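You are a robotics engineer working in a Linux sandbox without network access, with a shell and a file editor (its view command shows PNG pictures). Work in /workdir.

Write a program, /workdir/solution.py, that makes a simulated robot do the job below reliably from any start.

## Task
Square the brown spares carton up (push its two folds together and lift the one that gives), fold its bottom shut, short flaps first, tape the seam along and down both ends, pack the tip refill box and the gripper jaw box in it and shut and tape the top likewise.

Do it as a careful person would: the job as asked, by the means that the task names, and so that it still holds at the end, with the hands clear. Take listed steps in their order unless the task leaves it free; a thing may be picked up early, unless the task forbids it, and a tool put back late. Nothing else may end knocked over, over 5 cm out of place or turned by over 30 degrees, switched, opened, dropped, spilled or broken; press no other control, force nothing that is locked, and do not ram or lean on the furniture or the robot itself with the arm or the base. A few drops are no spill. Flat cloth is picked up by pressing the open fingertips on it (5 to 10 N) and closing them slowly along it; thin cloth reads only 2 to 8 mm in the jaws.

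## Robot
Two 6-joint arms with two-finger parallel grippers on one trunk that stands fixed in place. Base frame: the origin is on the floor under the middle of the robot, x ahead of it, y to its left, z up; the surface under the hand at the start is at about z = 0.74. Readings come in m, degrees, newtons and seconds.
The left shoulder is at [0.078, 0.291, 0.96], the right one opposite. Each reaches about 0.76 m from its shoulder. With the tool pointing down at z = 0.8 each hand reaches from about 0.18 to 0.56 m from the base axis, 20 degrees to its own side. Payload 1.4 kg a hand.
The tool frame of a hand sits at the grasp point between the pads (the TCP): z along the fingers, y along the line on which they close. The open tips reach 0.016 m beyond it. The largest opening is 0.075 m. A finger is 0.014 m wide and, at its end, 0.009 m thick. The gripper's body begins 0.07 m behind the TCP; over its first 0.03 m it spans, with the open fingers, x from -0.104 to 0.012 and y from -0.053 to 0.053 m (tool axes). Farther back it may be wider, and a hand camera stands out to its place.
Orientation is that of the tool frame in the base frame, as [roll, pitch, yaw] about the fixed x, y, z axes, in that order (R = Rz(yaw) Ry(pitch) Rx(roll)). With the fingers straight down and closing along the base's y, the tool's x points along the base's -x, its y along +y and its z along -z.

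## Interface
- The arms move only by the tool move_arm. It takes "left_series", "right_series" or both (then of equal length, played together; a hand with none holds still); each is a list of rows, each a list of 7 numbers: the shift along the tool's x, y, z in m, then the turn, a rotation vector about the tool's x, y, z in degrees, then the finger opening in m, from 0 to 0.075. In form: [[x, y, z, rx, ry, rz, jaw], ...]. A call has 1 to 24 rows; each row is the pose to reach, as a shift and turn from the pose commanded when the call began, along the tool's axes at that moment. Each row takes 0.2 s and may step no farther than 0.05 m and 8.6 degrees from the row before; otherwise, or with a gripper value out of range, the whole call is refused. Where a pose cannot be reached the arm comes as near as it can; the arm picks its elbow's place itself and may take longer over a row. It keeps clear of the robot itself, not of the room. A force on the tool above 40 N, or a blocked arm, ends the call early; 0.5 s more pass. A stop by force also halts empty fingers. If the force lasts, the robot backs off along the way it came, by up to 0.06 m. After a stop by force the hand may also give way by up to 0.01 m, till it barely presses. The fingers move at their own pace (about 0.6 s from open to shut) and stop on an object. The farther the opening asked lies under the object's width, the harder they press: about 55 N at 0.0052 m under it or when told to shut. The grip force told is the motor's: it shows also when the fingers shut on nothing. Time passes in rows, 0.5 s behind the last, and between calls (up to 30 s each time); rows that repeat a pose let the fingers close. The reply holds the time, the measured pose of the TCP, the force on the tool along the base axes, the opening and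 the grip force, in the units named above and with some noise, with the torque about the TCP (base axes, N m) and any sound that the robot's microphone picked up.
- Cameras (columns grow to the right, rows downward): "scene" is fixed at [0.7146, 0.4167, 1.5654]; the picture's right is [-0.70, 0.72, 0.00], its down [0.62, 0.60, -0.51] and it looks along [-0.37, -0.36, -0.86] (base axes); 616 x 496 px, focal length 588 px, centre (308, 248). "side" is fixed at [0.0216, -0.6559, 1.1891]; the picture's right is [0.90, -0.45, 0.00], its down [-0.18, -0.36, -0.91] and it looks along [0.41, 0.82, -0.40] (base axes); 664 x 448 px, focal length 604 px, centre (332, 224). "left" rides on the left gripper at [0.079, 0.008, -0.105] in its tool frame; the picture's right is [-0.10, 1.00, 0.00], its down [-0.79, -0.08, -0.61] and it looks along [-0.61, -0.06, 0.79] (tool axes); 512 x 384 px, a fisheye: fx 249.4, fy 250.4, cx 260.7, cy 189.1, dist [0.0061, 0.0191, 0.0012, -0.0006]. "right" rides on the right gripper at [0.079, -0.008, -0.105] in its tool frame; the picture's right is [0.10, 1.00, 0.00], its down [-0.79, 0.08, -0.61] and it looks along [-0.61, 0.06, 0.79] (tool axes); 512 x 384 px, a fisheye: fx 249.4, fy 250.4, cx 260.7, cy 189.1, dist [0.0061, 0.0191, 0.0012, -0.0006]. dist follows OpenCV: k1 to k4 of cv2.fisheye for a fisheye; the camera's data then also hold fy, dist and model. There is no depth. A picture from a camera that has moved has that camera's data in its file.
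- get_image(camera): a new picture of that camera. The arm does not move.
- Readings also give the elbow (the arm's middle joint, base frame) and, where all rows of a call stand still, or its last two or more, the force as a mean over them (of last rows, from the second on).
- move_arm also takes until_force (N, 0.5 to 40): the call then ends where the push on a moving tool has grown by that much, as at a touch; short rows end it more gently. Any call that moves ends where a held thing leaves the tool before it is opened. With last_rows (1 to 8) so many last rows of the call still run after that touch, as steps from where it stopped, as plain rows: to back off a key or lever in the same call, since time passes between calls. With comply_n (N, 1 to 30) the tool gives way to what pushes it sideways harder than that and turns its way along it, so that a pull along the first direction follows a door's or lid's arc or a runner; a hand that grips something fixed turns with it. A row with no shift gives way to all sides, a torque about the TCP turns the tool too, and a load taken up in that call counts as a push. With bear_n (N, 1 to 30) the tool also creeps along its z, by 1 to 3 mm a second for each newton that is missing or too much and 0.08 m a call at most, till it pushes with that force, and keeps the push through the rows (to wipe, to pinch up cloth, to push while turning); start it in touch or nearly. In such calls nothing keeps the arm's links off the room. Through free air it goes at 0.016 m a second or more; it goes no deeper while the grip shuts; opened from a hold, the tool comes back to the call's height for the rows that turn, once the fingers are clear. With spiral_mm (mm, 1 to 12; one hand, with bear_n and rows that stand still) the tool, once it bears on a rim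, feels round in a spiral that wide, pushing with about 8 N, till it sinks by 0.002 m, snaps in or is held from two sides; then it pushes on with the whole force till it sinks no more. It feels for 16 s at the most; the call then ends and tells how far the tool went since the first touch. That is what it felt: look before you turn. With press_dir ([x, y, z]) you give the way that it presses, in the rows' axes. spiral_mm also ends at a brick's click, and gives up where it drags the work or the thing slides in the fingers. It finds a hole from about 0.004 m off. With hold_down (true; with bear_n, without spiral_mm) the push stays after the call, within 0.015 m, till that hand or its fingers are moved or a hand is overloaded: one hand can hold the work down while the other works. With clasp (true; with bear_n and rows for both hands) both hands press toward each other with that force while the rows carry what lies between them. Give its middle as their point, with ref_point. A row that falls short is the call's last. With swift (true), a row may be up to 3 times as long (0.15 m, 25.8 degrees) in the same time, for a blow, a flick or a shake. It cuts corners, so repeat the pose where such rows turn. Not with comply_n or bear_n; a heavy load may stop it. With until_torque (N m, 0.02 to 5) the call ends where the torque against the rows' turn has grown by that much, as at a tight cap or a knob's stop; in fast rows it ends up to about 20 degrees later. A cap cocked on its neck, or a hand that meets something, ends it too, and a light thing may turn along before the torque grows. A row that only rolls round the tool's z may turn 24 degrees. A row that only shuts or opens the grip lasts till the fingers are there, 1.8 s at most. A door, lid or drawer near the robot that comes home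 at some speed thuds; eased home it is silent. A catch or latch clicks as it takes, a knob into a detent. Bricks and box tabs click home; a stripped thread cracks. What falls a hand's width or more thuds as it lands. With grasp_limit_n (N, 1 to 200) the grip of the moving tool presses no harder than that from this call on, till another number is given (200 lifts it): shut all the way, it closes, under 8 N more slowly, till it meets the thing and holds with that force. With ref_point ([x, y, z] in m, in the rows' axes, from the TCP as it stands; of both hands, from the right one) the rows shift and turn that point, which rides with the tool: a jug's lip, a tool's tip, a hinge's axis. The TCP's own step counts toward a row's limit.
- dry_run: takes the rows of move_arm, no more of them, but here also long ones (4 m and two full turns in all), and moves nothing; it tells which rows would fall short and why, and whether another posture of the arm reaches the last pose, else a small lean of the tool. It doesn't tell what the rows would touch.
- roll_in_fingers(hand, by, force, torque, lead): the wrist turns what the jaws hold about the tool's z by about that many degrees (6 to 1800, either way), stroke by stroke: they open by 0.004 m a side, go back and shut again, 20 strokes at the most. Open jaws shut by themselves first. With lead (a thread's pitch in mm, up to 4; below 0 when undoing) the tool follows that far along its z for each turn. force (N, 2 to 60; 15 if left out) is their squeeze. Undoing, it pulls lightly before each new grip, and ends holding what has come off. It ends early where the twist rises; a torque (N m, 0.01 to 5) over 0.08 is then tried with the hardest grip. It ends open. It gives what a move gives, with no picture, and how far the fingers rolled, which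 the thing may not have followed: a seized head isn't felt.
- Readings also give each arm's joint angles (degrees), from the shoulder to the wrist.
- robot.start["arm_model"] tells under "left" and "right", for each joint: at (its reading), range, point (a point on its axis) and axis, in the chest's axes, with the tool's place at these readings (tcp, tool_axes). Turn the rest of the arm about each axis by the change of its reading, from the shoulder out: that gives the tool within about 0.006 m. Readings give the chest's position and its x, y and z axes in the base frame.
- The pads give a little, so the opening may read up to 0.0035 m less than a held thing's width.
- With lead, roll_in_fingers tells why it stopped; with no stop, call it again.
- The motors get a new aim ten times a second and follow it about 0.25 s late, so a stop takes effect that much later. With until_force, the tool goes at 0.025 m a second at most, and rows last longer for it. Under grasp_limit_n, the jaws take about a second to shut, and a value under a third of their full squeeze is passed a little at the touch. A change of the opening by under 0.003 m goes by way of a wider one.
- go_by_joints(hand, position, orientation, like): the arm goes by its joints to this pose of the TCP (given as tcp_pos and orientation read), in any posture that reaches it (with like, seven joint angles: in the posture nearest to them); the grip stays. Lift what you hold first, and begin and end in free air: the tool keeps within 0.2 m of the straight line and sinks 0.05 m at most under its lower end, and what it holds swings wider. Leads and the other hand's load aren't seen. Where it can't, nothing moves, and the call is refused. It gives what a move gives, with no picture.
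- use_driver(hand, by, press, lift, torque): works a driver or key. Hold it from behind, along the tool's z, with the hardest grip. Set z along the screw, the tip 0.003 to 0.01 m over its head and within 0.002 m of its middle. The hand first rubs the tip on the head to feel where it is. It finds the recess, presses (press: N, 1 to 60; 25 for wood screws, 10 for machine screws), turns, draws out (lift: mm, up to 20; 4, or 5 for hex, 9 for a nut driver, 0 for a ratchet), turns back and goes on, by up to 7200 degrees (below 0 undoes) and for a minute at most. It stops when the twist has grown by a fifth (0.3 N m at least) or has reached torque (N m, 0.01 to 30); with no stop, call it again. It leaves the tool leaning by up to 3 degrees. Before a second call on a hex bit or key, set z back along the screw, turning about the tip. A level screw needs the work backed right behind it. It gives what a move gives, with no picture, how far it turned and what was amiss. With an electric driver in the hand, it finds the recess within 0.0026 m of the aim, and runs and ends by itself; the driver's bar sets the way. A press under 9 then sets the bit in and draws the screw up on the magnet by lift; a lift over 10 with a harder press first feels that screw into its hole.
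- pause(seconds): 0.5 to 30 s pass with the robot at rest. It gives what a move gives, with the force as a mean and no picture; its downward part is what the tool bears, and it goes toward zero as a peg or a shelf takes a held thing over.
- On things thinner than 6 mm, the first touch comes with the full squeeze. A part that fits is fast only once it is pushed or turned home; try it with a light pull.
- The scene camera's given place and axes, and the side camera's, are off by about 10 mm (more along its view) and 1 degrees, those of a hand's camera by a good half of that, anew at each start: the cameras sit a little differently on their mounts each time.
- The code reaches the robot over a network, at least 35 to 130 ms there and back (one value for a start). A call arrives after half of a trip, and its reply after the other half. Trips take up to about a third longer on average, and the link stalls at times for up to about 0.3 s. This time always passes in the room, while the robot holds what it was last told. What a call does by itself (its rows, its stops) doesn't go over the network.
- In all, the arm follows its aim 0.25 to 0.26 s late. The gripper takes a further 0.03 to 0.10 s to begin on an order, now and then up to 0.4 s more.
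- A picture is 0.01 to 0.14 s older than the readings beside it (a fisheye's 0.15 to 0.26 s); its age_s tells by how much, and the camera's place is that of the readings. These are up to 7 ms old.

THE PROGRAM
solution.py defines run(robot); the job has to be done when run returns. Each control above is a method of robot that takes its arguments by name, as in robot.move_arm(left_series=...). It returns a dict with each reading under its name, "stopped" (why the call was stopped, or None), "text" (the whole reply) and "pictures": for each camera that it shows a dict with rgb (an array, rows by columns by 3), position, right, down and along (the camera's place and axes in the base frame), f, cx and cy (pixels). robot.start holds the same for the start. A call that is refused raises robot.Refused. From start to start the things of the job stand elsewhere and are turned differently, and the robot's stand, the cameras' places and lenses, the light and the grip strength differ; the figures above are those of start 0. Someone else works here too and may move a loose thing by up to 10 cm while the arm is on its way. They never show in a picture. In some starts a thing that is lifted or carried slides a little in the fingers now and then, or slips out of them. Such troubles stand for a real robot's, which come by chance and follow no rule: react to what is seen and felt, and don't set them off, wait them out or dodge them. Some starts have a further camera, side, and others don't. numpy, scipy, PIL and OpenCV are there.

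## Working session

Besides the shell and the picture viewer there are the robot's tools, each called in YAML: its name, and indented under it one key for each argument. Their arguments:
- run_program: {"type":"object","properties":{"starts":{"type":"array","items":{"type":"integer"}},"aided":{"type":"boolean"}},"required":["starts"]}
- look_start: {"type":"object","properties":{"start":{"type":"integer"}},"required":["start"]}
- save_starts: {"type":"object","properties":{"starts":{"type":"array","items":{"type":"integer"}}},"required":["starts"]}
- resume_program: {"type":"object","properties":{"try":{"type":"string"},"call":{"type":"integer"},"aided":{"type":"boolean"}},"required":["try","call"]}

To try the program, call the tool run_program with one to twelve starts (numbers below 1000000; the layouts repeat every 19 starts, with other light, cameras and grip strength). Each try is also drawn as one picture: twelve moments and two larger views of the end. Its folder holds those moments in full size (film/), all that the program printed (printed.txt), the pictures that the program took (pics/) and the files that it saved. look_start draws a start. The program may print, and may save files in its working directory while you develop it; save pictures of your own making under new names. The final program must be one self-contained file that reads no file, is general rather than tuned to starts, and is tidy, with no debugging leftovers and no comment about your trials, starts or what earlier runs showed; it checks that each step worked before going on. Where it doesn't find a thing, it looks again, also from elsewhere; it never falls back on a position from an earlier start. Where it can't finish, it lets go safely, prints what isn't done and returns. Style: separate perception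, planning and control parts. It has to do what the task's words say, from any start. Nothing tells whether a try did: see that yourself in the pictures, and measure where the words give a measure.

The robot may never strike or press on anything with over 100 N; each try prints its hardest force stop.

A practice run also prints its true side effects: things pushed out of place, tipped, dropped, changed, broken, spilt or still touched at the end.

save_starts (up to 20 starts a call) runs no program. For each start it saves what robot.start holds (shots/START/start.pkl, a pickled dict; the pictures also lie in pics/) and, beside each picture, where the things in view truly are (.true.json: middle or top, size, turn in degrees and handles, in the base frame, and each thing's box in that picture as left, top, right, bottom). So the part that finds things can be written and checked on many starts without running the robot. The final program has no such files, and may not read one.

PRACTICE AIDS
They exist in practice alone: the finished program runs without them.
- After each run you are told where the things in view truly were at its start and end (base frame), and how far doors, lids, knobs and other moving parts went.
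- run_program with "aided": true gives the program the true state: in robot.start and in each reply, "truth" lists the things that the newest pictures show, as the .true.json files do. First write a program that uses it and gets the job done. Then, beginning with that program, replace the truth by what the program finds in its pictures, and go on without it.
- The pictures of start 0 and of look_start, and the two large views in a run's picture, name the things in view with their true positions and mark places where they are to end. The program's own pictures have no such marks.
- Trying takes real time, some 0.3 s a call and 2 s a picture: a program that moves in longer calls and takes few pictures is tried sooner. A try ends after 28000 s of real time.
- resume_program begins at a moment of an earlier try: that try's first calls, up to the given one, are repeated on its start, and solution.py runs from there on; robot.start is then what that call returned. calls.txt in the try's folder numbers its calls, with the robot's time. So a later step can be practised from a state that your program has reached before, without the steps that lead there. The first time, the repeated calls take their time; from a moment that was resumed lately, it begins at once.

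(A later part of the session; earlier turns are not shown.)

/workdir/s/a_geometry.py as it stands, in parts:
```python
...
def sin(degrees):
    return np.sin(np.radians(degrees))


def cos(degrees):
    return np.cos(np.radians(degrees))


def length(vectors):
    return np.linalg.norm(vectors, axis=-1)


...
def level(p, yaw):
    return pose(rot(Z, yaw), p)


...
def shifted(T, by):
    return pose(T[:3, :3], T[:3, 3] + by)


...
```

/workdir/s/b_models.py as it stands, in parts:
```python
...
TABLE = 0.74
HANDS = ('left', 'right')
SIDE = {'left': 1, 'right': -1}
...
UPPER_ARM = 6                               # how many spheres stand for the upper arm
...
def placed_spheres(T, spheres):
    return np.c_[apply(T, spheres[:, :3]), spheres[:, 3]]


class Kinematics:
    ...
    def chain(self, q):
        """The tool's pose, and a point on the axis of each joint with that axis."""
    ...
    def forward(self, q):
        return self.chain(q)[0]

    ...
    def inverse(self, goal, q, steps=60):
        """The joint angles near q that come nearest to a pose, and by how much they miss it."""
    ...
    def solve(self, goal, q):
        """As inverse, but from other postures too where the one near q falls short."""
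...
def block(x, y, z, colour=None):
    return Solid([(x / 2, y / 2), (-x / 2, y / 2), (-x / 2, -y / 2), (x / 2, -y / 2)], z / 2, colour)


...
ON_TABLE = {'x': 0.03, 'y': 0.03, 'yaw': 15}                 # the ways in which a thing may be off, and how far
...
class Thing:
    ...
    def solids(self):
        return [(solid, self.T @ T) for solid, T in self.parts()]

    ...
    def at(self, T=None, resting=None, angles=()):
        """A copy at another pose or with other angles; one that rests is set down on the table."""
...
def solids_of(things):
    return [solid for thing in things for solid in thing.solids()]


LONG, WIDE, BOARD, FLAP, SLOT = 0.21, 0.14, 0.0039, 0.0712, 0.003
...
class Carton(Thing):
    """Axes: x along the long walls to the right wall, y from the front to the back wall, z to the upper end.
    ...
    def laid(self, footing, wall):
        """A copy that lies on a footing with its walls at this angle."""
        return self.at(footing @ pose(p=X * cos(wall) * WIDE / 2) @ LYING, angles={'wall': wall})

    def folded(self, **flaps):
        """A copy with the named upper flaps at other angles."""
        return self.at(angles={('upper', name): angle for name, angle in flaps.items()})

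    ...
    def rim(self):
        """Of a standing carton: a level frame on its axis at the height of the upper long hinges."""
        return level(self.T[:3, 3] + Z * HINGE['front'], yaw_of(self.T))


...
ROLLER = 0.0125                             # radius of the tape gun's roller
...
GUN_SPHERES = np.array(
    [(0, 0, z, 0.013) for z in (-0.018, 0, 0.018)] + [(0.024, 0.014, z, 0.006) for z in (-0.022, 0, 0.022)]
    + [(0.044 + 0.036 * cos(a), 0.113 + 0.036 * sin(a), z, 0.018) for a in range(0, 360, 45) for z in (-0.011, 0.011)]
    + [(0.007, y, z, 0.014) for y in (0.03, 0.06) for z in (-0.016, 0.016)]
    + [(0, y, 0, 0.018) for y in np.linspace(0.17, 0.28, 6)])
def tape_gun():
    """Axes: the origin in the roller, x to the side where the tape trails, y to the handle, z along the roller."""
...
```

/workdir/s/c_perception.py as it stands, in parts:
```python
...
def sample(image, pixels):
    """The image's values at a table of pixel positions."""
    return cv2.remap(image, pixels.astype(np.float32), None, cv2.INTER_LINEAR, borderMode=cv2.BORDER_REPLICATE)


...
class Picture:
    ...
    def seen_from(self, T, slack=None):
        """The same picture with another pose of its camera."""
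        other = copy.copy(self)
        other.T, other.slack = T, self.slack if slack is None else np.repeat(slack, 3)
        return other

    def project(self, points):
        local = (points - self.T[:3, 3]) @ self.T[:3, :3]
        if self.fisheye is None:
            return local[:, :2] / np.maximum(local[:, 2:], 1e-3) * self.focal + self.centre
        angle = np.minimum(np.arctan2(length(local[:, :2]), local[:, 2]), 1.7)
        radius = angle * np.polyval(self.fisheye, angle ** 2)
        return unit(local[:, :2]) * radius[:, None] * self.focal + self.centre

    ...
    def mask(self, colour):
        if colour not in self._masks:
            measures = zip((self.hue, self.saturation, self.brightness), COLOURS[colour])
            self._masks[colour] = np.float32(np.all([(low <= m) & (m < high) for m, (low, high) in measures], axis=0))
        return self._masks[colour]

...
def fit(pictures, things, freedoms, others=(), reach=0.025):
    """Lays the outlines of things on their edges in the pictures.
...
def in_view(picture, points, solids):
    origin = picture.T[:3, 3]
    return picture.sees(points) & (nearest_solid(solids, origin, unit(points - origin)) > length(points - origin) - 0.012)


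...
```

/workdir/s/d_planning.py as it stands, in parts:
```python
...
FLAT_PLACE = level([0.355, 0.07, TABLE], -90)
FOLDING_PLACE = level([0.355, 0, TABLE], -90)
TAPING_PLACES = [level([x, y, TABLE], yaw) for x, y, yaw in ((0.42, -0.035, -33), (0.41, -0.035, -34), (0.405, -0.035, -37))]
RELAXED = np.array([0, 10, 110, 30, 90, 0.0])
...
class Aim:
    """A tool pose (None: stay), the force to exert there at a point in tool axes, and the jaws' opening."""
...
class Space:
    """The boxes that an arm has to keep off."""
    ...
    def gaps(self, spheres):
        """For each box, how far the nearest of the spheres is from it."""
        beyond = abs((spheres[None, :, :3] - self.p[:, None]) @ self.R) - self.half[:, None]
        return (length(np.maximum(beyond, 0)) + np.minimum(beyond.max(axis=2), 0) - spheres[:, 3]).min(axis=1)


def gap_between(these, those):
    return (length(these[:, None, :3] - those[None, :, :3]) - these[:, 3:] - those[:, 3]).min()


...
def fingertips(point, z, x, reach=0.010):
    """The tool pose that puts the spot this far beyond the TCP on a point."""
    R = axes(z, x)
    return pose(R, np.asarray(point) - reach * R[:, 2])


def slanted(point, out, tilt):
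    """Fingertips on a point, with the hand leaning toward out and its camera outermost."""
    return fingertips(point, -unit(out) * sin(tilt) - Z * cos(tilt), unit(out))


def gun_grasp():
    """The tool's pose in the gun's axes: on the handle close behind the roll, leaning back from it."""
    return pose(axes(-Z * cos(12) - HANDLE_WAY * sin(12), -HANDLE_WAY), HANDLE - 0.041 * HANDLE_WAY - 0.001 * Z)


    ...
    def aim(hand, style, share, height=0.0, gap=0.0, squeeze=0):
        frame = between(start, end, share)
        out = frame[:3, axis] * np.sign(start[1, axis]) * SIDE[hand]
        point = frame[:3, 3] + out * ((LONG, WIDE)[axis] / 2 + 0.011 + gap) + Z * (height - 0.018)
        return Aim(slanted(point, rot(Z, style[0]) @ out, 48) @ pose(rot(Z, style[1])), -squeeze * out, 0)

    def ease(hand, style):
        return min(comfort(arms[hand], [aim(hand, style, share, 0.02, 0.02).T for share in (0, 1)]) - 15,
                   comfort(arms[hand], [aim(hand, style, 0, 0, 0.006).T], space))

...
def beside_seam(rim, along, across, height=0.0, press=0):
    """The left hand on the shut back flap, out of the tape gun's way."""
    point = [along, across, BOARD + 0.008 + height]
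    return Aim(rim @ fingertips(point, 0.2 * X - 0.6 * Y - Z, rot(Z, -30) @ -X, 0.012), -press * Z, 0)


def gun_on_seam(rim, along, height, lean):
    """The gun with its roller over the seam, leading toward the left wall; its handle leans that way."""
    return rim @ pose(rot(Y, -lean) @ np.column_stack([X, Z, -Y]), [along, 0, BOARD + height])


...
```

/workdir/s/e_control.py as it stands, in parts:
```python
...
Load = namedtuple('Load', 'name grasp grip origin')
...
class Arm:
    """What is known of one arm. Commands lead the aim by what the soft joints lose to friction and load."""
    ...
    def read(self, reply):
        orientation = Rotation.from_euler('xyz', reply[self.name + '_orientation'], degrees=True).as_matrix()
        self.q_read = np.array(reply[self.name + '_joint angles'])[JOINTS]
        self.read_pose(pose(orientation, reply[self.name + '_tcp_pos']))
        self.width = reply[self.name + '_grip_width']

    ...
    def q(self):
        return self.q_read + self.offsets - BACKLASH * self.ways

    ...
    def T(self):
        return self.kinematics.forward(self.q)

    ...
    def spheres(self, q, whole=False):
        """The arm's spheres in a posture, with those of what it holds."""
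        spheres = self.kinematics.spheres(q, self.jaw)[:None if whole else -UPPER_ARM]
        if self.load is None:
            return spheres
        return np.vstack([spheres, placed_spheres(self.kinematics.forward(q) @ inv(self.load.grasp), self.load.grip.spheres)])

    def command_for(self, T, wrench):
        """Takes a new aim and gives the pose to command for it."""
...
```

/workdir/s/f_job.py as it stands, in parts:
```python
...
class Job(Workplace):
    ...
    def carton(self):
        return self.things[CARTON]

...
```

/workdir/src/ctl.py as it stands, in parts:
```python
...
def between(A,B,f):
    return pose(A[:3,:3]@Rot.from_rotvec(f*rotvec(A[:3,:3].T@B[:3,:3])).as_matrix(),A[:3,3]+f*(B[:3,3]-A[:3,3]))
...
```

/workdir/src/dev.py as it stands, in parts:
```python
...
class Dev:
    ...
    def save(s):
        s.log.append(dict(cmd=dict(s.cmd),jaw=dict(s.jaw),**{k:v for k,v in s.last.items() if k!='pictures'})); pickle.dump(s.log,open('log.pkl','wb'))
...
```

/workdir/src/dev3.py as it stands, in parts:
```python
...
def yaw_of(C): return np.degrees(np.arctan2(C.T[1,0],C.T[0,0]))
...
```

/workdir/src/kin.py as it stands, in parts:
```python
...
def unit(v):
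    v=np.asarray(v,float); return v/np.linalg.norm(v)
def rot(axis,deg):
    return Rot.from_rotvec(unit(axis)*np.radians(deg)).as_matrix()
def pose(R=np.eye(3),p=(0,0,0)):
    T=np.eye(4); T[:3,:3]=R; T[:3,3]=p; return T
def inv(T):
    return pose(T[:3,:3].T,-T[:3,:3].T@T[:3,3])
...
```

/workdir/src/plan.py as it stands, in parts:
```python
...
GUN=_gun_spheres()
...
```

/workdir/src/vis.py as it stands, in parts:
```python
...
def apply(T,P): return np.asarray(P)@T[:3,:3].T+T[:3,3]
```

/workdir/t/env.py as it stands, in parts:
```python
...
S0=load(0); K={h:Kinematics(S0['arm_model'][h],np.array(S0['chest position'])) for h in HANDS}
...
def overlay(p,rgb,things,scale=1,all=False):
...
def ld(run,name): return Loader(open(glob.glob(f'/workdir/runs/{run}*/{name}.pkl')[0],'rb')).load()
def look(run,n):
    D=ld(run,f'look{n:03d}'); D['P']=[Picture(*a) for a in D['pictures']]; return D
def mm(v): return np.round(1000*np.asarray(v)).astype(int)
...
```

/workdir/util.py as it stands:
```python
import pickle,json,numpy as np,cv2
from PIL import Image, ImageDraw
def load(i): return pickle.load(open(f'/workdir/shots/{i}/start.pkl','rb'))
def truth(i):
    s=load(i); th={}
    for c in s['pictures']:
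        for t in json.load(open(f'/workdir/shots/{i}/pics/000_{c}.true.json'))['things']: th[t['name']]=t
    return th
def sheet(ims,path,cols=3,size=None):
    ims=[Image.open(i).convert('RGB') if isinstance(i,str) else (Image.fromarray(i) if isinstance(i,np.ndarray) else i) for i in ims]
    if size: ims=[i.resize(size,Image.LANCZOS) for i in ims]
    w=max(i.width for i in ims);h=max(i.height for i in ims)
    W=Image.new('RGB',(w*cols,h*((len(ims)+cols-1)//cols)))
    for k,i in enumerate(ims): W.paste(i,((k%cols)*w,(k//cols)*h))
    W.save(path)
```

View /workdir/tmp/a.png

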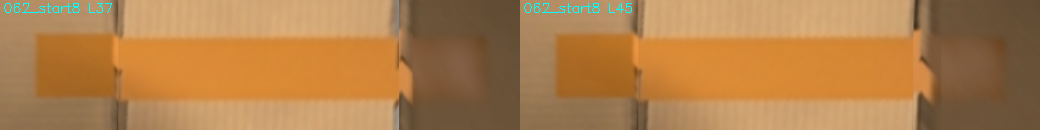

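```bash
cd /workdir; export OMP_NUM_THREADS=1; sed -n 1,120p s/c_perception.py; cat > t/tapef.py <<'E'
exec(open('/workdir/t/env.py').read())
for run,n in(('062_start5',33),('062_start5',113),('062_start8',37),*[(d.split('/')[-1],int(re.findall(r' L(\d+) .*\n\[\d+\] tape \[',open(d+'/log.txt').read())[-1])) for d in glob.glob('/workdir/runs/06[01]*') if '] tape [' in open(d+'/log.txt').read()]):
    D=look(run,n); C=D['thing']; rim=C.rim(); solids=solids_of([C,*D['others']]); print(run,n)
    P=[p.seen_from(T) for p,T in zip(D['P'],fit(D['P'],[C],[{}],D['others']).cameras)]
    for nm,s in(('L',-1),('T',0),('R',1)):
      for k,p in enumerate(P):
        o=[]
        for zs in(np.linspace(-0.008,-0.03,10),np.linspace(-0.075,-0.092,10))[:1+abs(s)]:
            line=np.c_[np.full(10,s*(LONG/2+BOARD)),np.zeros(10),zs] if s else np.linspace([-0.09,0,BOARD],[0.09,0,BOARD],19)
            lanes=[apply(rim,line+a*Y) for a in(-0.007,0.007,-0.045,0.045)]
            seen=np.all([in_view(p,l,solids) for l in lanes],0)&(unit(p.T[:3,3]-lanes[0])@rim[:3,:3]@(s*X if s else Z)>0.25)
            if seen.sum()<4: o.append('-'); continue
            c=np.log(sample(p.rgb.astype(np.float32),np.array([p.project(l) for l in lanes]))[:,seen]+1); f=c[...,0]-c[...,1]
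            d=f[:2].min(0)-f[2:].max(0); o.append(f'{100*d.min():.0f}..{100*d.max():.0f} (bare {100*f[2:].mean():.0f} I{np.exp(c[2:,:,1]).mean():.0f})')
        if o[0]!='-' and(s or k<3): print(' ',nm,k,*o,end=';')
      print()
E
python3 t/tapef.py
```

```text
# ======================================================================================================
# Perception
# ======================================================================================================

# Hue and saturation are the angle and the length of (log R/G, log G/B), with the table taken as a grey of 120.
# The contrast is the mix of red, green and blue that falls at the edge of a patch.
Colour = namedtuple('Colour', 'hue saturation brightness contrast')
ANY = (-np.inf, np.inf)
COLOURS = {'card': Colour((38, 72), (0.31, 1.1), (28, 999), (1, 0, -1)),
           'tape': Colour((42, 72), (0.62, 1.3), (28, 999), (1, 0, -1)),
           'yellow': Colour((74, 105), (0.2, 9), (28, 999), (1, 0, -1)),
           'blue': Colour((-175, -100), (0.18, 9), (28, 999), (-1, 0, 1)),
           'paper': Colour((0, 110), (0.04, 0.25), (160, 999), (0.5, 0.2, 0)),
           'finger': Colour(ANY, (0, 0.25), (0, 85), (-0.3, -0.3, -0.3))}
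VEIL_STEP = 4                               # pixels between the rays that trace what hides a thing


def sample(image, pixels):
    """The image's values at a table of pixel positions."""
    return cv2.remap(image, pixels.astype(np.float32), None, cv2.INTER_LINEAR, borderMode=cv2.BORDER_REPLICATE)


def nearest_solid(solids, origin, rays):
    return np.min([np.full(len(rays), np.inf)] + [solid.entry(T, origin, rays) for solid, T in solids], axis=0)


def nearest_sphere(spheres, origin, rays):
    centres = spheres[:, :3] - origin
    along = rays @ centres.T
    chord = spheres[:, 3] ** 2 - (centres ** 2).sum(axis=1) + along ** 2
    return np.where((chord > 0) & (along > 0), along - np.sqrt(abs(chord)), np.inf).min(axis=1)


def camera_pose(data):
    return pose(axes(data['along'], np.array(data['right'])), data['position'])


class Picture:
    """A picture with its lens, the camera's pose, how well that is known, and where the robot hides the room."""

    def __init__(self, data, T, slack, robot, gains):
        self.data, self.T, self.slack = data, T, np.repeat(slack, 3)
        self.focal = np.array([data['f'], data.get('fy', data['f'])])
        self.centre = np.array([data['cx'], data['cy']])
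        self.fisheye = np.r_[data['dist'][::-1], 1] if 'dist' in data else None
        rgb = cv2.GaussianBlur(data['rgb'].astype(np.float32), (0, 0), 0.7) + 3
        self.size = np.array(rgb.shape[1::-1])
        self.grid = np.stack(np.meshgrid(*(np.arange(0, n + VEIL_STEP, VEIL_STEP) for n in self.size)), axis=-1)
        self.veil = self._trace(robot)
        self.gains = self._table_gains(rgb, gains)
        self.rgb = rgb * self.gains
        red, green, blue = cv2.split(self.rgb)
        self.brightness = np.maximum(red, blue)
        self.saturation, hue = cv2.cartToPolar(np.log(red / green), np.log(green / blue), angleInDegrees=True)
        self.hue, self._masks = wrapped(hue), {}

    def _trace(self, robot):
        rays, origin = self.rays(self.grid.reshape(-1, 2)), self.T[:3, 3]
        robot = robot[length(robot[:, :3] - origin) > robot[:, 3] + 0.028] * [1, 1, 1, 1.2] + [0, 0, 0, 0.005]
        depth = np.minimum(nearest_sphere(robot, origin, rays), nearest_solid(ROBOT_STAND, origin, rays))
        return cv2.erode(np.minimum(depth, 9).reshape(self.grid.shape[:2]), np.ones((3, 3)))

    def _table_gains(self, rgb, last):
        points = np.array(list(product(np.arange(0.22, 0.56, 0.01), np.arange(-0.5, 0.5, 0.01), [TABLE])))
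        colours = sample(rgb, self.project(points)[None])[0][self.sees(points)]
        tints = np.log(colours / colours[:, 1:2])
        grey = colours[(abs(tints).max(axis=1) < 0.2) & (colours[:, 1] > 50)]
        return 120 / np.median(grey, axis=0) if len(grey) > 150 else last

    def seen_from(self, T, slack=None):
        """The same picture with another pose of its camera."""
        other = copy.copy(self)
        other.T, other.slack = T, self.slack if slack is None else np.repeat(slack, 3)
        return other

    def project(self, points):
        local = (points - self.T[:3, 3]) @ self.T[:3, :3]
        if self.fisheye is None:
            return local[:, :2] / np.maximum(local[:, 2:], 1e-3) * self.focal + self.centre
        angle = np.minimum(np.arctan2(length(local[:, :2]), local[:, 2]), 1.7)
        radius = angle * np.polyval(self.fisheye, angle ** 2)
        return unit(local[:, :2]) * radius[:, None] * self.focal + self.centre

    def rays(self, pixels):
        flat = (pixels - self.centre) / self.focal
        if self.fisheye is None:
            return unit(np.c_[flat, np.ones(len(flat))]) @ self.T[:3, :3].T
        angle = radius = length(flat)
        for _ in range(8):
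            angle = radius / np.polyval(self.fisheye, angle ** 2)
        return np.c_[unit(flat) * np.sin(angle)[:, None], np.cos(angle)] @ self.T[:3, :3].T

    def sees(self, points, veil=None):
        """Which points lie in the picture and before the veil."""
        pixels = self.project(points)
        inside = ((pixels > 4) & (pixels < self.size - 5)).all(axis=1)
        column, row = np.where(inside, np.round(pixels.T / VEIL_STEP), 0).astype(int)
        return inside & ((self.veil if veil is None else veil)[row, column] > length(points - self.T[:3, 3]))

    def mask(self, colour):
        if colour not in self._masks:
            measures = zip((self.hue, self.saturation, self.brightness), COLOURS[colour])
            self._masks[colour] = np.float32(np.all([(low <= m) & (m < high) for m, (low, high) in measures], axis=0))
        return self._masks[colour]

    def evidence(self, colour):
        """An image that is 1 on patches of a colour, with the labels on them, and -1 on bare grey."""
        patches = self.mask(colour).astype(np.uint8)
        if colour == 'paper':
            patches = cv2.morphologyEx(patches, cv2.MORPH_CLOSE, np.ones((15, 15)))
        elif colour != 'card':
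            joined = cv2.dilate(cv2.medianBlur(patches, 3), np.ones((7, 7)))
            for outline in cv2.findContours(joined, cv2.RETR_EXTERNAL, cv2.CHAIN_APPROX_SIMPLE)[0]:
                cv2.fillConvexPoly(joined, cv2.convexHull(outline), 1)
            patches = cv2.erode(joined, np.ones((7, 7)))
        return np.float32(np.where(patches, 1, np.where((self.saturation < 0.13) & (self.brightness < 165), -1, -0.1)))


062_start5 33
  L 1 -2..-0 (bare 24 I118) -1..0 (bare 24 I115);  L 4 -2..-0 (bare 25 I115) -2..-0 (bare 25 I114);  L 7 -1..0 (bare 25 I113) -1..0 (bare 24 I110);
  T 0 14..17 (bare 24 I134);  T 1 15..19 (bare 23 I141);  T 2 -2..16 (bare 24 I121);
  R 2 4..11 (bare 27 I63) -2..-1 (bare 27 I60);  R 8 7..12 (bare 27 I66) -;
062_start5 113
  L 1 20..22 (bare 24 I116) -;  L 4 21..24 (bare 25 I112) -;  L 7 20..23 (bare 25 I108) -;
  T 0 15..17 (bare 24 I129);  T 1 15..19 (bare 24 I145);  T 2 -8..17 (bare 23 I105);
  R 2 -0..3 (bare 26 I55) -;  R 5 6..9 (bare 26 I55) 16..19 (bare 24 I43);  R 8 -2..0 (bare 25 I54) -;
062_start8 37
  L 1 21..23 (bare 23 I112) -1..1 (bare 22 I110);  L 4 21..24 (bare 24 I111) -1..1 (bare 23 I108);  L 7 21..24 (bare 23 I111) -1..-0 (bare 22 I108);
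  T 0 19..22 (bare 24 I122);  T 1 17..20 (bare 24 I140);  T 2 2..16 (bare 24 I127);
  R 2 6..10 (bare 25 I70) -2..1 (bare 24 I67);  R 5 5..7 (bare 25 I68) -2..1 (bare 25 I66);
061_start2 28
  L 4 19..21 (bare 24 I122) -;  L 7 20..23 (bare 24 I116) -;
  T 1 20..22 (bare 23 I156);  T 2 13..19 (bare 24 I127);
```

```bash
cd /workdir; export OMP_NUM_THREADS=1; cat > t/tapef.py <<'E'
exec(open('/workdir/t/env.py').read())
for run,n in(('062_start5',33),('062_start5',113),('062_start8',37),('061_start2',28)):
    D=look(run,n); C=D['thing']; rim=C.rim(); solids=solids_of([C,*D['others']]); print(run,n)
    P=[p.seen_from(T) for p,T in zip(D['P'],fit(D['P'],[C],[{}],D['others']).cameras)]
    for nm,s in(('L',-1),('T',0),('R',1)):
      for k,p in enumerate(P):
        o=[]
        for zs in(np.linspace(-0.008,-0.03,10),np.linspace(-0.075,-0.092,10))[:1+abs(s)]:
            line=np.c_[np.full(10,s*(LONG/2+BOARD)),np.zeros(10),zs] if s else np.linspace([-0.09,0,BOARD],[0.09,0,BOARD],19)
            lanes=[apply(rim,line+a*Y) for a in np.arange(-0.042,0.043,0.003)]
            seen=np.all([in_view(p,l,solids) for l in lanes[::7]],0)&(unit(p.T[:3,3]-lanes[14])@rim[:3,:3]@(s*X if s else Z)>0.25)
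            if seen.sum()<4: o.append('-'); continue
            c=np.log(sample(p.rgb,np.array([p.project(l) for l in lanes]))[:,seen])
            a,b=c[4:13]-c[:9],c[16:25]-c[20:]; d=((a*b).sum(-1)/np.maximum(length(a),length(b))).max(0)
            o.append(f'{100*d.min():.0f}.{100*np.median(d):.0f}.{100*d.max():.0f}')
        if o[0]!='-' and(s or k<3): print(' ',nm,k,*o,end=';')
      print()
E
python3 t/tapef.py
```

```text
062_start5 33
  L 1 0.2.3 -1.0.1;  L 4 0.1.4 -1.-0.0;  L 7 -0.2.4 -2.-1.0;
  T 0 25.33.38;  T 1 25.44.53;  T 2 7.34.47;
  R 2 10.13.17 0.1.1;  R 8 4.11.12 -;
062_start5 113
  L 1 55.61.65 -;  L 4 64.73.75 -;  L 7 61.65.70 -;
  T 0 33.39.42;  T 1 22.40.54;  T 2 6.34.75;
  R 2 14.28.36 -;  R 5 12.13.15 32.43.47;  R 8 29.34.38 -;
062_start8 37
  L 1 66.72.79 -1.-0.0;  L 4 78.83.90 -3.-1.0;  L 7 80.83.89 -2.-1.0;
  T 0 53.65.81;  T 1 48.53.57;  T 2 4.14.39;
  R 2 8.10.14 0.1.3;  R 5 5.10.15 2.2.3;
061_start2 28
  L 4 46.48.50 -;  L 7 60.66.69 -;
  T 1 62.63.65;  T 2 11.39.45;
```

```bash
cd /workdir; export OMP_NUM_THREADS=1; cat > tmp/q.py <<'E'
exec(open('/workdir/t/env.py').read())
for run,n in(('062_start5',296),('062_start5',366),('062_start8',329)):
    M=ld(run,'moves'); q={m['h']:m['q'] for m in M if m['n']<=n}
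    for h in K: print(h,q[h],mm(K[h].chain(q[h])[1][2:]).tolist(),mm(K[h].forward(q[h])[:3,3]))
print(K['left'].low,K['left'].high)
E
python3 tmp/q.py; ls runs/062_start5/pics | sed -n '1,400p' | awk -F_ '$1>=292 && $1<=300' | head
```

```text
left [ 31.   58.4  31.6  79.5  61.6 -21.5] [[270, 174, 1099], [480, 48, 1159], [525, 21, 1093], [488, 23, 1055]] [448  -9 927]
right [ 84.3  -4.9 136.4 -32.8 122.2 -48.2] [[60, -302, 1223], [82, -80, 1106], [90, -2, 1133], [111, 20, 1090]] [ 217   98 1047]
left [ 31.1  56.7  35.   77.   61.5 -19.9] [[266, 175, 1105], [477, 48, 1158], [523, 20, 1093], [486, 23, 1055]] [446 -11 927]
right [ 86.7  -3.1 138.3 -34.7 127.7 -49.4] [[60, -294, 1224], [73, -79, 1092], [78, 0, 1118], [100, 19, 1074]] [ 211   90 1031]
left [ 30.6  64.8  18.4  83.3  61.9 -25.4] [[283, 168, 1073], [486, 48, 1161], [534, 20, 1099], [499, 21, 1059]] [468 -13 929]
right [ 81.3   0.2 135.4 -35.  124.2 -42.1] [[63, -279, 1224], [96, -68, 1091], [108, 12, 1116], [131, 30, 1072]] [ 240   98 1024]
[-148.  -88.    2.  -88.    2. -118.] [173. 118. 175.  88. 178. 118.]
292_right.json
292_right.png
294_scene.json
294_scene.png
295_right.json
295_right.png
```

```bash
cd /workdir; export OMP_NUM_THREADS=1; cat > t/hold.py <<'E'
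exec(open('/workdir/t/env.py').read())
EX=np.r_[np.zeros(26),np.full(25,0.003),np.zeros(4),0,0,0,0,-0.005,0.012,0.02,0,0.03,0.03,0.02,np.full(7,0.035),0.045,np.full(5,0.03)]
def cmd(h,aim,load=None,q0=None):
    a=Arm(h,S0); a.load=load; a.q_aim,m=K[h].solve(aim.T,RELAXED if q0 is None else q0); e=K[h].ease(a.q_aim,m)
    T=a.command_for(aim.T,np.r_[aim.force,np.cross(aim.T[:3,:3]@aim.at,aim.force)]); q,m=K[h].inverse(T,a.q_aim); return a.q_aim,q,min(e,K[h].ease(q,m))
G=gun_grasp(); LD=Load(GUN,G,tape_gun().grip,None); wall=LONG/2+BOARD+ROLLER
def gun(rim,along,height,lean,f=0,u=0): return Aim(gun_on_seam(rim,along,height,lean)@G,u*Z-f*rim[:3,0],at=inv(G)[:3,3])
PATH=[(-0.09,ROLLER,47,1.5,-8),(-0.13,0.01,47,1),(-0.13,-0.014,47),(-wall,-0.042,47,-5.5,-1),(-wall,-0.042,30,-4),(-0.138,-0.04,47)]
CASES=[]
for pl in TAPING_PLACES[::2]:
  for z in(0.172,0.106):
    rim=shifted(pl,z*Z); R=[]
    for p in PATH:
        qa,qc,e=cmd('right',gun(rim,*p),LD,np.array([84,0,130,-30,120,-48.])); R.append((K['right'].spheres(qc,0.022),placed_spheres(gun_on_seam(rim,*p[:3]),GUN_SPHERES),e))
    CASES.append((rim,R))
def hold(rim,along,across,az,tilt,roll,press=15,height=0):
    o=rot(Z,az)@Y; return Aim(rim@fingertips([along,across,BOARD+0.008+height],-o*sin(tilt)-Z*cos(tilt),rot(Z,roll)@-X,0.012),-press*Z,0)
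def score(f):
    out=[]
    for rim,R in CASES:
        qa,qc,e=cmd('left',f(rim)); L=K['left'].spheres(qc,0); La=K['left'].spheres(qa,0)
        g=min((length(L[:,None,:3]-S[None,:,:3])-(L[:,3]+EX)[:,None]-S[:,3]-EX).min() for S,_,_ in R)
        top=Space([(block(0.218,0.148,0.1),rim@pose(p=[0,0,BOARD-0.05]))]).gaps(np.delete(La,[0,1,2,13,14,15],0))[0]
        out.append([1000*g,1000*min(gap_between(La,S) for _,S,_ in R),e,1000*top])
    return np.array(out)
if __name__=='__main__':
  for rim,R in CASES: print(mm([Space([]).gaps(S[:-UPPER_ARM])[1] for S,_,_ in R]),np.round([e for *_,e in R]))
  print(score(lambda rim:beside_seam(rim,0.01,0.02,press=15)))
  rng=np.random.default_rng(0); res=[]
  for k in range(1500):
    x=rng.uniform([-0.03,0.02,-50,20,-180],[0.06,0.05,50,52,180]) if k<700 else np.clip(max(res,key=lambda r:r[0]+rng.normal()*3)[1]+rng.normal(size=5)*[0.01,0.005,8,4,12],[-0.03,0.02,-50,20,-180],[0.06,0.05,50,52,180])
    s=score(lambda rim:hold(rim,*x)).min(0); res.append((min(s[0],s[1]-5,3*s[2]-10,s[3]*3)-0.3*x[3],x,s))
  for r in sorted(res,key=lambda r:-r[0])[:60:6]: print(round(r[0]),r[1]*[1e3,1e3,1,1,1],r[2])
E
python3 t/hold.py
```

```text
[57 25 27 42 87 20] [41. 46. 42. 38. 39. 40.]
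[58 25 27 42 87 20] [32. 37. 32. 27. 30. 25.]
[40 13 14 28 71  9] [46. 40. 39. 36. 43. 38.]
[41 13 14 28 70  9] [38. 40. 35. 30. 35. 30.]
[[-30.9  13.    6.9  17.7]
 [-14.6  25.2  24.9  17.7]
 [-41.3   0.8   7.6  17.7]
 [-16.9   7.9  24.6  17.7]]
14 [-29.8  50.   31.3  31.4 114.5] [23.6 29.5 13.   7.9]
13 [-30.   48.8  33.2  31.7 106.8] [22.8 27.3 21.9  7.6]
12 [-30.   50.   31.6  29.6 116.5] [22.7 27.  10.3  8.5]
12 [-27.2  46.1  30.6  32.7 111.4] [21.4 29.6 16.4  7.4]
11 [-30.   50.   38.3  25.2 106.1] [19.  25.9 20.6  9.8]
11 [-30.   50.   29.6  29.1 111.3] [19.7 30.3 16.4  8.6]
11 [-30.   50.   30.   31.  116.9] [23.1 28.7 10.   8.2]
10 [-19.8  45.4  33.5  32.1 114.3] [20.1 27.6 12.3  7.6]
10 [-17.4  50.   36.8  32.2 106.8] [19.8 32.8 21.7  7.4]
10 [-27.9  48.4  30.8  32.8 103.7] [19.8 26.9 25.8  7.2]
```

```bash
cd /workdir; export OMP_NUM_THREADS=1; cat > t/roll.py <<'E'
__name__='x'; exec(open('/workdir/t/hold.py').read())
BASE=[(block(0.13,0.13,0.16),pose(p=[0.07,y,0.93])) for y in(0.3,-0.3)]
sp=Space(BASE)
am,ch,out=pickle.load(open('/workdir/runs/063_start0/dry.pkl','rb'))
for q in([-45.1,-39.4,146.6,62.6,72.,54.8],[43.2,-50.6,146.,56.1,90.8,27.1],[-31.7,-28.7,143.8,68.,54.,-81.9],[-8.3,-43.9,135.5,76.5,85.3,108.7],[-53.4,-28.8,138.1,69.2,88.7,49.7],[-65.3,-31.2,142.7,42.3,69.4,-12.9],[6.4,-32.3,141.2,70.2,90.5,80.7]):
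    S=K['right'].spheres(np.array(q),0.075); print(mm(sp.gaps(S[:-UPPER_ARM])[1]),mm(gap_between(S[:60],S[-5:])),end='; ')
M=ld('062_start6','moves'); print()
for m in M:
    if m['n'] in(119,195,206,369,398): S=K[m['h']].spheres(m['q'],0); print(m['n'],m['h'],mm(sp.gaps(S[:-UPPER_ARM])[:2].min()),mm(gap_between(S[:60],S[-5:])),end='; ')
print()
def rolling(carton, goal, forward,A,slant,spin):
    middle = np.mean([T[:3, 3] for _, T in carton.solids()], axis=0)
    start = level(middle, yaw_of(carton.T)) @ pose(p=-forward * Y)
    corners, held = apply(inv(start), carton.corners()), inv(start) @ carton.T
    end = goal @ pose(p=-held[2, 3] * Y)
    def aims(angle, height, gap=0.0, squeeze=0):
        frame = between(start, end, angle / 90)
        frame[2, 3] = TABLE + 0.002 + height - (corners @ rot(X, -angle).T)[:, 2].min()
        frame = frame @ pose(rot(X, A - angle))
        return [Aim(frame @ slanted(-side * X * (0.116 + gap), -side * X, slant) @ pose(rot(Z, -spin * side)), side * squeeze * frame[:3, 0], 0) for side in SIDE.values()]
    return aims, carton.at(end @ pose(rot(X, -90)) @ held)
def ev(C,goal,fw,*p):
    aims,rolled=rolling(C,goal,fw,*p); o=[]
    for a,c in(((0,0.02,0.025),None),((0,0,0,6),C),((90,0,0,6),rolled),((90,0,0.022),None)):
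        for h,aim in zip(HANDS,aims(*a)):
            qa,qc,e=cmd(h,aim); S=K[h].spheres(qc,0)[:-UPPER_ARM]; g=sp.gaps(S); Sa=K[h].spheres(qa,0)[:-UPPER_ARM]
            o.append([e,1000*g[:2].min(),1000*g[2],1000*sp.gaps(Sa)[4],1000*Space(c.solids()).gaps(np.delete(Sa,[0,1,2,13,14,15],0))[:12].min() if c else 99])
    return np.min(o,0)
sh=Carton().laid(FLAT_PLACE,90); st=rolling(sh,FOLDING_PLACE,0.01,52,48,135)[1].folded(front=90,back=90,left=95,right=95)
st2=st.at(shifted(st.T,0.035*X)); ly=rolling(st2,shifted(FOLDING_PLACE,0.045*X),0.01,52,48,135)[1]
print('ease base beam table carton')
for p in((52,48,135),(48,48,135),(45,48,135),(52,48,150),(48,48,150),(52,48,120),(48,52,135),(48,44,135),(48,48,165),(45,48,180)):
    print(p,*[ev(Carton().laid(level([x,y,TABLE],yaw),90),FOLDING_PLACE,0.01,*p).round() for x,y,yaw in((0.351,0.092,-94),(0.365,0.07,-90))],ev(st2,shifted(FOLDING_PLACE,0.045*X),0.01,*p).round(),ev(ly,FOLDING_PLACE,0.02,*p).round())
E
python3 t/roll.py
```

```text
-10 14; -25 2; -3 12; -7 21; -13 16; -8 -1; -8 18; 
119 right -15 12; 195 left -1 15; 206 left 1 20; 206 right 80 177; 369 left -3 16; 398 left -15 11; 
ease base beam table carton
(52, 48, 135) [11. 27. 11. 60. 15.] [11. 53. 29. 60. 15.] [11. 70. 62. 42. 15.] [17. 64. 45. 44. 15.]
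(48, 48, 135) [ 7. 32. 14. 63. 15.] [ 7. 57. 32. 63. 15.] [ 6. 76. 68. 38. 15.] [13. 70. 48. 40. 15.]
(45, 48, 135) [ 4. 35. 18. 65. 15.] [ 4. 62. 36. 65. 15.] [ 3. 82. 73. 33. 15.] [10. 75. 51. 36. 15.]
(52, 48, 150) [ 7. 29. 16. 58. 17.] [12. 54. 34. 58. 17.] [12. 70. 72. 37. 17.] [18. 65. 48. 40. 17.]
(48, 48, 150) [ 8. 32. 24. 57. 17.] [ 8. 58. 40. 57. 17.] [ 8. 76. 81. 33. 17.] [14. 70. 54. 35. 17.]
(52, 48, 120) [10. 26. 11. 63. 12.] [10. 50. 32. 63. 12.] [ 9. 69. 60. 38. 12.] [16. 61. 48. 41. 12.]
(48, 52, 135) [ 8. 38. 16. 59. 15.] [ 8. 64. 36. 59. 15.] [ 8. 83. 69. 33. 15.] [15. 78. 51. 35. 15.]
(48, 44, 135) [ 5. 27. 13. 66. 15.] [ 5. 51. 30. 66. 15.] [ 4. 70. 67. 42. 15.] [11. 63. 46. 44. 15.]
(48, 48, 165) [ 8. 31. 40. 40. 19.] [ 8. 57. 57. 40. 19.] [ 9. 73. 98. 33. 19.] [15. 69. 69. 35. 19.]
(45, 48, 180) [ 2. 31. 35. 28. 20.] [ 5. 57. 59. 28. 20.] [  6.  73. 110.  38.  20.] [12. 69. 77. 28. 20.]
```

```bash
cd /workdir; export OMP_NUM_THREADS=1; sed -n 120,333p s/c_perception.py
```

```text
def marks_of(thing):
    """The points along all edges of a thing."""
    return np.vstack([apply(T, solid.marks) for solid, T in thing.solids()])


def blends(colour, background):
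    """Whether an edge of this colour can't be trusted against that background."""
    return background in (None, colour) or (colour in ('card', 'paper') and background != 'blue')


def outline(picture, thing, others):
    """The marks of a thing that the picture should show against a background of another colour.

    Gives their numbers, the directions that lead out of the thing at them, and their colours.
    """
    origin, solids = picture.T[:3, 3], thing.solids()
    numbers, points, outward, colours, first = [], [], [], [], 0
    for solid, T in solids:
        facing = solid.normals @ apply(inv(T), origin) > solid.offsets
        rim = np.flatnonzero((facing[solid.mark_faces].sum(axis=1) == 1) & (solid.colour is not None))
        points.append(apply(T, solid.marks[rim]))
        out = unit(np.cross(points[-1] - origin, solid.mark_directions[rim] @ T[:3, :3].T))
        bulge = solid.normals[solid.mark_faces[rim]].sum(axis=1) @ T[:3, :3].T
        outward.append(out * np.sign((out * bulge).sum(axis=1))[:, None])
        numbers.append(first + rim)
        colours += [solid.colour] * len(rim)
        first += len(solid.marks)
    numbers, points, outward, colours = *map(np.concatenate, (numbers, points, outward)), np.array(colours)
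    distance = length(points - origin)
    pixel = outward * (distance / picture.focal[0])[:, None]
    inner, near, outer = (unit(points + k * pixel - origin) for k in (-3, 0.2, 4))
    around = solids_of(others)
    free = picture.sees(points) & (nearest_solid(around, origin, inner) > distance)
    for solid, T in solids + around:
        met = np.minimum(solid.entry(T, origin, near), solid.entry(T, origin, outer))
        blending = np.isin(colours, [colour for colour in COLOURS if blends(colour, solid.colour)])
        free &= np.where(blending, met == np.inf, met > distance - 0.004)
    return numbers[free], outward[free], colours[free]


def find_edges(picture, points, outward, colours, window):
    """Looks across an outline for where its colour ends.

    Gives how many pixels farther out that is (nan if it isn't found), and the pixels that a point's shift
    along each axis is worth.
    """
    pixels = picture.project(points)
    slopes = np.stack([picture.project(points + 1e-5 * axis) - pixels for axis in (X, Y, Z)], axis=2) / 1e-5
    along = np.einsum('nij,nj->ni', slopes, np.cross(outward, points - picture.T[:3, 3]))
    across = unit(np.c_[-along[:, 1], along[:, 0]])
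    worth = np.einsum('ni,nij->nj', across, slopes)
    sign = np.sign((worth * outward).sum(axis=1))[:, None]
    steps = np.arange(-window - 3.5, window + 3.6, 0.5)
    lines = pixels[:, None] + (sign * across)[:, None] * steps[None, :, None]
    fall, own = np.zeros(lines.shape[:2]), np.zeros(lines.shape[:2], bool)
    for colour in set(colours):
        rows = colours == colour
        contrast = sample(picture.rgb, lines[rows]) @ COLOURS[colour].contrast
        fall[rows] = np.roll(contrast, 2, axis=1) - np.roll(contrast, -2, axis=1)
        own[rows] = sample(picture.mask(colour), lines[rows]) > 0.5
    peak = (fall >= np.roll(fall, 1, axis=1)) & (fall > np.roll(fall, -1, axis=1)) & (fall > 7)
    peak &= (np.roll(own, 2, axis=1) | np.roll(own, 5, axis=1)) & ~np.roll(own, -6, axis=1)
    peak &= (abs(steps) <= window) & ((lines > 3) & (lines < picture.size - 4)).all(axis=2)
    best = np.where(peak, fall / (1 + (2 * steps / window) ** 2), 0).argmax(axis=1).clip(1, len(steps) - 2)
    rows = np.arange(len(points))
    before, at, after = (fall[rows, best + k] for k in (-1, 0, 1))
    fine = 0.25 * (before - after) / np.minimum(before - 2 * at + after, -1e-6)
    return np.where(peak[rows, best], steps[best] + fine, np.nan), sign * worth


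def camera_effects(picture, points, worth):
    """By how many pixels each point crosses its edge as the camera shifts or turns by its slack."""
    R, levers = picture.T[:3, :3], points - picture.T[:3, 3]
    return -np.c_[worth @ R, np.radians(np.cross(levers, worth) @ R)] * picture.slack


def robust_step(effects, misses, scales, state):
    """The step that takes up most of the misses, heedless of wild ones, while it keeps the state near zero."""
    step = np.zeros(len(state))
    for relax in (4, 2, 1, 1, 1):
        weights = 1 / ((relax * scales) ** 2 + (misses - effects @ step) ** 2)
        information = effects.T @ (weights[:, None] * effects)
        step = np.linalg.solve(information + np.eye(len(state)), effects.T @ (weights * misses) - state)
    return step, information


Fit = namedtuple('Fit', 'things cameras found expected scatter information')


def fit(pictures, things, freedoms, others=(), reach=0.025):
    """Lays the outlines of things on their edges in the pictures.

    freedoms gives for each thing the names of what may change, with how far each is thought to be off.
    The pose of each camera gives way too, as far as its slack allows.
    """
    pictures = [copy.copy(picture) for picture in pictures]
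    spreads = np.concatenate([list(free.values()) for free in freedoms] + [p.slack for p in pictures])
    starts = np.cumsum([0] + [len(free) for free in freedoms] + [6] * len(pictures))
    guesses, cameras, state = things, [p.T for p in pictures], np.zeros(len(spreads))
    for span in (reach, reach, reach / 2, reach / 4, 0, 0):
        rows, misses, owners, scales = [], [], [], []
        expected = np.zeros(len(things))
        for i, (thing, free) in enumerate(zip(things, freedoms)):
            marks = marks_of(thing)
            motions = [(marks_of(thing.nudged({name: 1e-3 * far})) - marks) / 1e-3 for name, far in free.items()]
            for j, picture in enumerate(pictures, len(things)):
                numbers, outward, colours = outline(picture, thing, [*others, *things[:i], *things[i + 1:]])
                if len(numbers) < 4:
                    continue
                distance = np.median(length(marks[numbers] - picture.T[:3, 3]))
                window = int(np.clip(span * picture.focal[0] / distance, 3, 45))
                miss, worth = find_edges(picture, marks[numbers], outward, colours, window)
                row = np.zeros((len(numbers), len(state)))
                for k, motion in enumerate(motions):
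                    row[:, starts[i] + k] = (worth * motion[numbers]).sum(axis=1)
                row[:, starts[j]:starts[j + 1]] = camera_effects(picture, marks[numbers], worth)
                seen = np.isfinite(miss)
                expected[i] += len(miss)
                rows.append(row[seen])
                misses.append(miss[seen])
                owners.append(np.full(seen.sum(), i))
                scales.append(np.full(seen.sum(), max(0.7, window / 5)))
        if not rows:
            return Fit(guesses, cameras, expected, expected, np.inf, np.zeros((len(state),) * 2))
        rows, misses, owners, scales = map(np.concatenate, (rows, misses, owners, scales))
        step, information = robust_step(rows, misses, scales, state)
        state = state + step
        changes = np.split(state * spreads, starts[1:-1])
        things = [guess.nudged(dict(zip(free, change))) for guess, free, change in zip(guesses, freedoms, changes)]
        for picture, T, change in zip(pictures, cameras, changes[len(things):]):
            picture.T = T @ twist(change)
    found = np.bincount(owners[abs(misses - rows @ step) < 1.5], minlength=len(things))
    scatter = length(spreads[:2] * np.sqrt(np.diag(np.linalg.inv(information + np.eye(len(state))))[:2]))
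    return Fit(things, [p.T for p in pictures], found, expected, scatter, information / np.outer(spreads, spreads))


def search(pictures, thing, others, region, yaws, count=3):
    """Tries a resting thing at all places of a region, turned by each yaw; gives where it covers its colours best."""
    cell, border = 0.005, 64
    xs, ys = (np.arange(low - border * cell, high + border * cell, cell) for low, high in region)
    floor = np.stack(np.meshgrid(xs, ys, indexing='ij'), axis=-1).reshape(-1, 2)
    points, colours = [], []
    for solid, T in thing.solids():
        if solid.colour:
            middle = solid.corners.mean(axis=0)
            for share, every in ((0.92, 3), (0.55, 6)):
                points.append(apply(T, middle + share * (solid.marks[::every] - middle)))
                colours += [solid.colour] * len(points[-1])
    points = np.vstack(points) - thing.T[:3, 3] * [1, 1, 0]
    storey = 0.01 if np.ptp(points[:, 2]) < 0.08 else 0.025
    layers = list(zip(colours, TABLE + storey * np.round((points[:, 2] - TABLE) / storey)))
    maps = {layer: np.zeros((len(xs), len(ys)), np.float32) for layer in layers}
    around = solids_of(others)
    for picture in pictures:
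        hidden = nearest_solid(around, picture.T[:3, 3], picture.rays(picture.grid.reshape(-1, 2)))
        veil = np.minimum(picture.veil, hidden.reshape(picture.veil.shape))
        evidence = {colour: np.where(cv2.resize(hidden.reshape(veil.shape), picture.size) < 9, 0, 1).astype(np.float32)
                    * picture.evidence(colour) for colour in set(colours)}
        for (colour, height), layer in maps.items():
            spots = np.c_[floor, np.full(len(floor), height)]
            values = sample(evidence[colour], picture.project(spots).reshape(*layer.shape, 2))
            layer += values * picture.sees(spots, veil).reshape(layer.shape)
    scores = np.zeros((len(yaws), len(xs) - 2 * border, len(ys) - 2 * border), np.float32)
    for score, yaw in zip(scores, yaws):
        for layer, (i, j) in zip(layers, border + np.round((points @ rot(Z, yaw).T)[:, :2] / cell).astype(int)):
            score += maps[layer][i:i + score.shape[0], j:j + score.shape[1]]
    places = []
    while len(places) < count and scores.max() > 0.15 * len(points):
        k, i, j = np.unravel_index(scores.argmax(), scores.shape)
        places.append(thing.at(pose(rot(Z, yaws[k]) @ thing.T[:3, :3], [xs[i + border], ys[j + border], 0])))
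        scores[abs(wrapped(yaws - yaws[k], thing.period)) < 20, max(i - 5, 0):i + 6, max(j - 5, 0):j + 6] = 0
    return places


def locate(pictures, guesses, others, region=None, turn=180):
    """Finds a thing in the pictures, at one of the guessed poses or else anywhere in a region.

    Gives the thing as it fits best and a verdict: 'seen', 'hidden' if the pictures can't tell, or 'lost'.
    """
    def merit(result):
        """Of fits that look alike, the first is preferred, and then the nearest to a guess of the same posture."""
        T = result.things[0].T
        way = min(length((T - guess.T)[:3, 3]) + length((T - guess.T)[2, :3]) for guess in guesses)
        return 2 * result.found[0] - result.expected[0] - 100 * way + 15 * (result is results[0])

    def share(result):
        return result.found[0] / max(result.expected[0], 1)

    results = [fit(pictures, [guess], [guess.freedoms()], others) for guess in guesses]
    if region is not None and (share(max(results, key=merit)) < 0.75 or max(results, key=merit).found[0] < 25):
        for guess in guesses:
            yaws = np.arange(-min(turn, guess.period / 2), min(turn, guess.period / 2), 6.0)
            results += [fit(pictures, [place], [place.freedoms()], others)
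                        for place in search(pictures, guess, others, region, yaws)]
    best = max(results, key=merit)
    if best.found[0] >= 25 and share(best) >= 0.6 and best.scatter < max(0.009, 2 * min(p.slack[0] for p in pictures)):
        return best.things[0], 'seen'
    return guesses[0], 'lost' if results[0].expected[0] >= 25 and share(results[0]) < 0.6 else 'hidden'


def seen_grasp(picture, mount, thing, grasp):
    """How a hand truly holds a thing, going by the thing's first solid in that hand's picture."""
    solid, T = thing.parts()[0]
    held = Thing(thing.name, [(solid, inv(grasp) @ T)]).at(resting=False)
    result = fit([picture.seen_from(mount, (0.001, 0.2))], [held], [IN_FINGERS], reach=0.015)
    return grasp @ inv(result.things[0].T) if result.found[0] >= max(12, 0.55 * result.expected[0]) else grasp


def in_view(picture, points, solids):
    origin = picture.T[:3, 3]
    return picture.sees(points) & (nearest_solid(solids, origin, unit(points - origin)) > length(points - origin) - 0.012)
```

```bash
cd /workdir; export OMP_NUM_THREADS=1; cat > tmp/q.py <<'E'
exec(open('/workdir/t/env.py').read())
D=look('062_start6',4); print(len(D['P']),D['true'].T[:3,3]); 
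ims=[]
for p in D['P']:
    im=overlay(p,np.clip(p.rgb,0,255).astype(np.uint8),[D['true']]); m=p.mask('paper')>0; im[m]=im[m]*[1,0.6,1]; ims.append(cv2.resize(im,(440,330)))
Image.fromarray(np.vstack([np.hstack(ims[:3]),np.hstack(ims[3:6])])).save('tmp/a.png')
r=fit(D['P'],[D['true']],[ON_TABLE],D['others']); print(r.found,r.expected,r.scatter)
E
python3 tmp/q.py
```

```text
6 [0.7 0.1 0.7]
[624] [657.] 0.0020920390677461854
```

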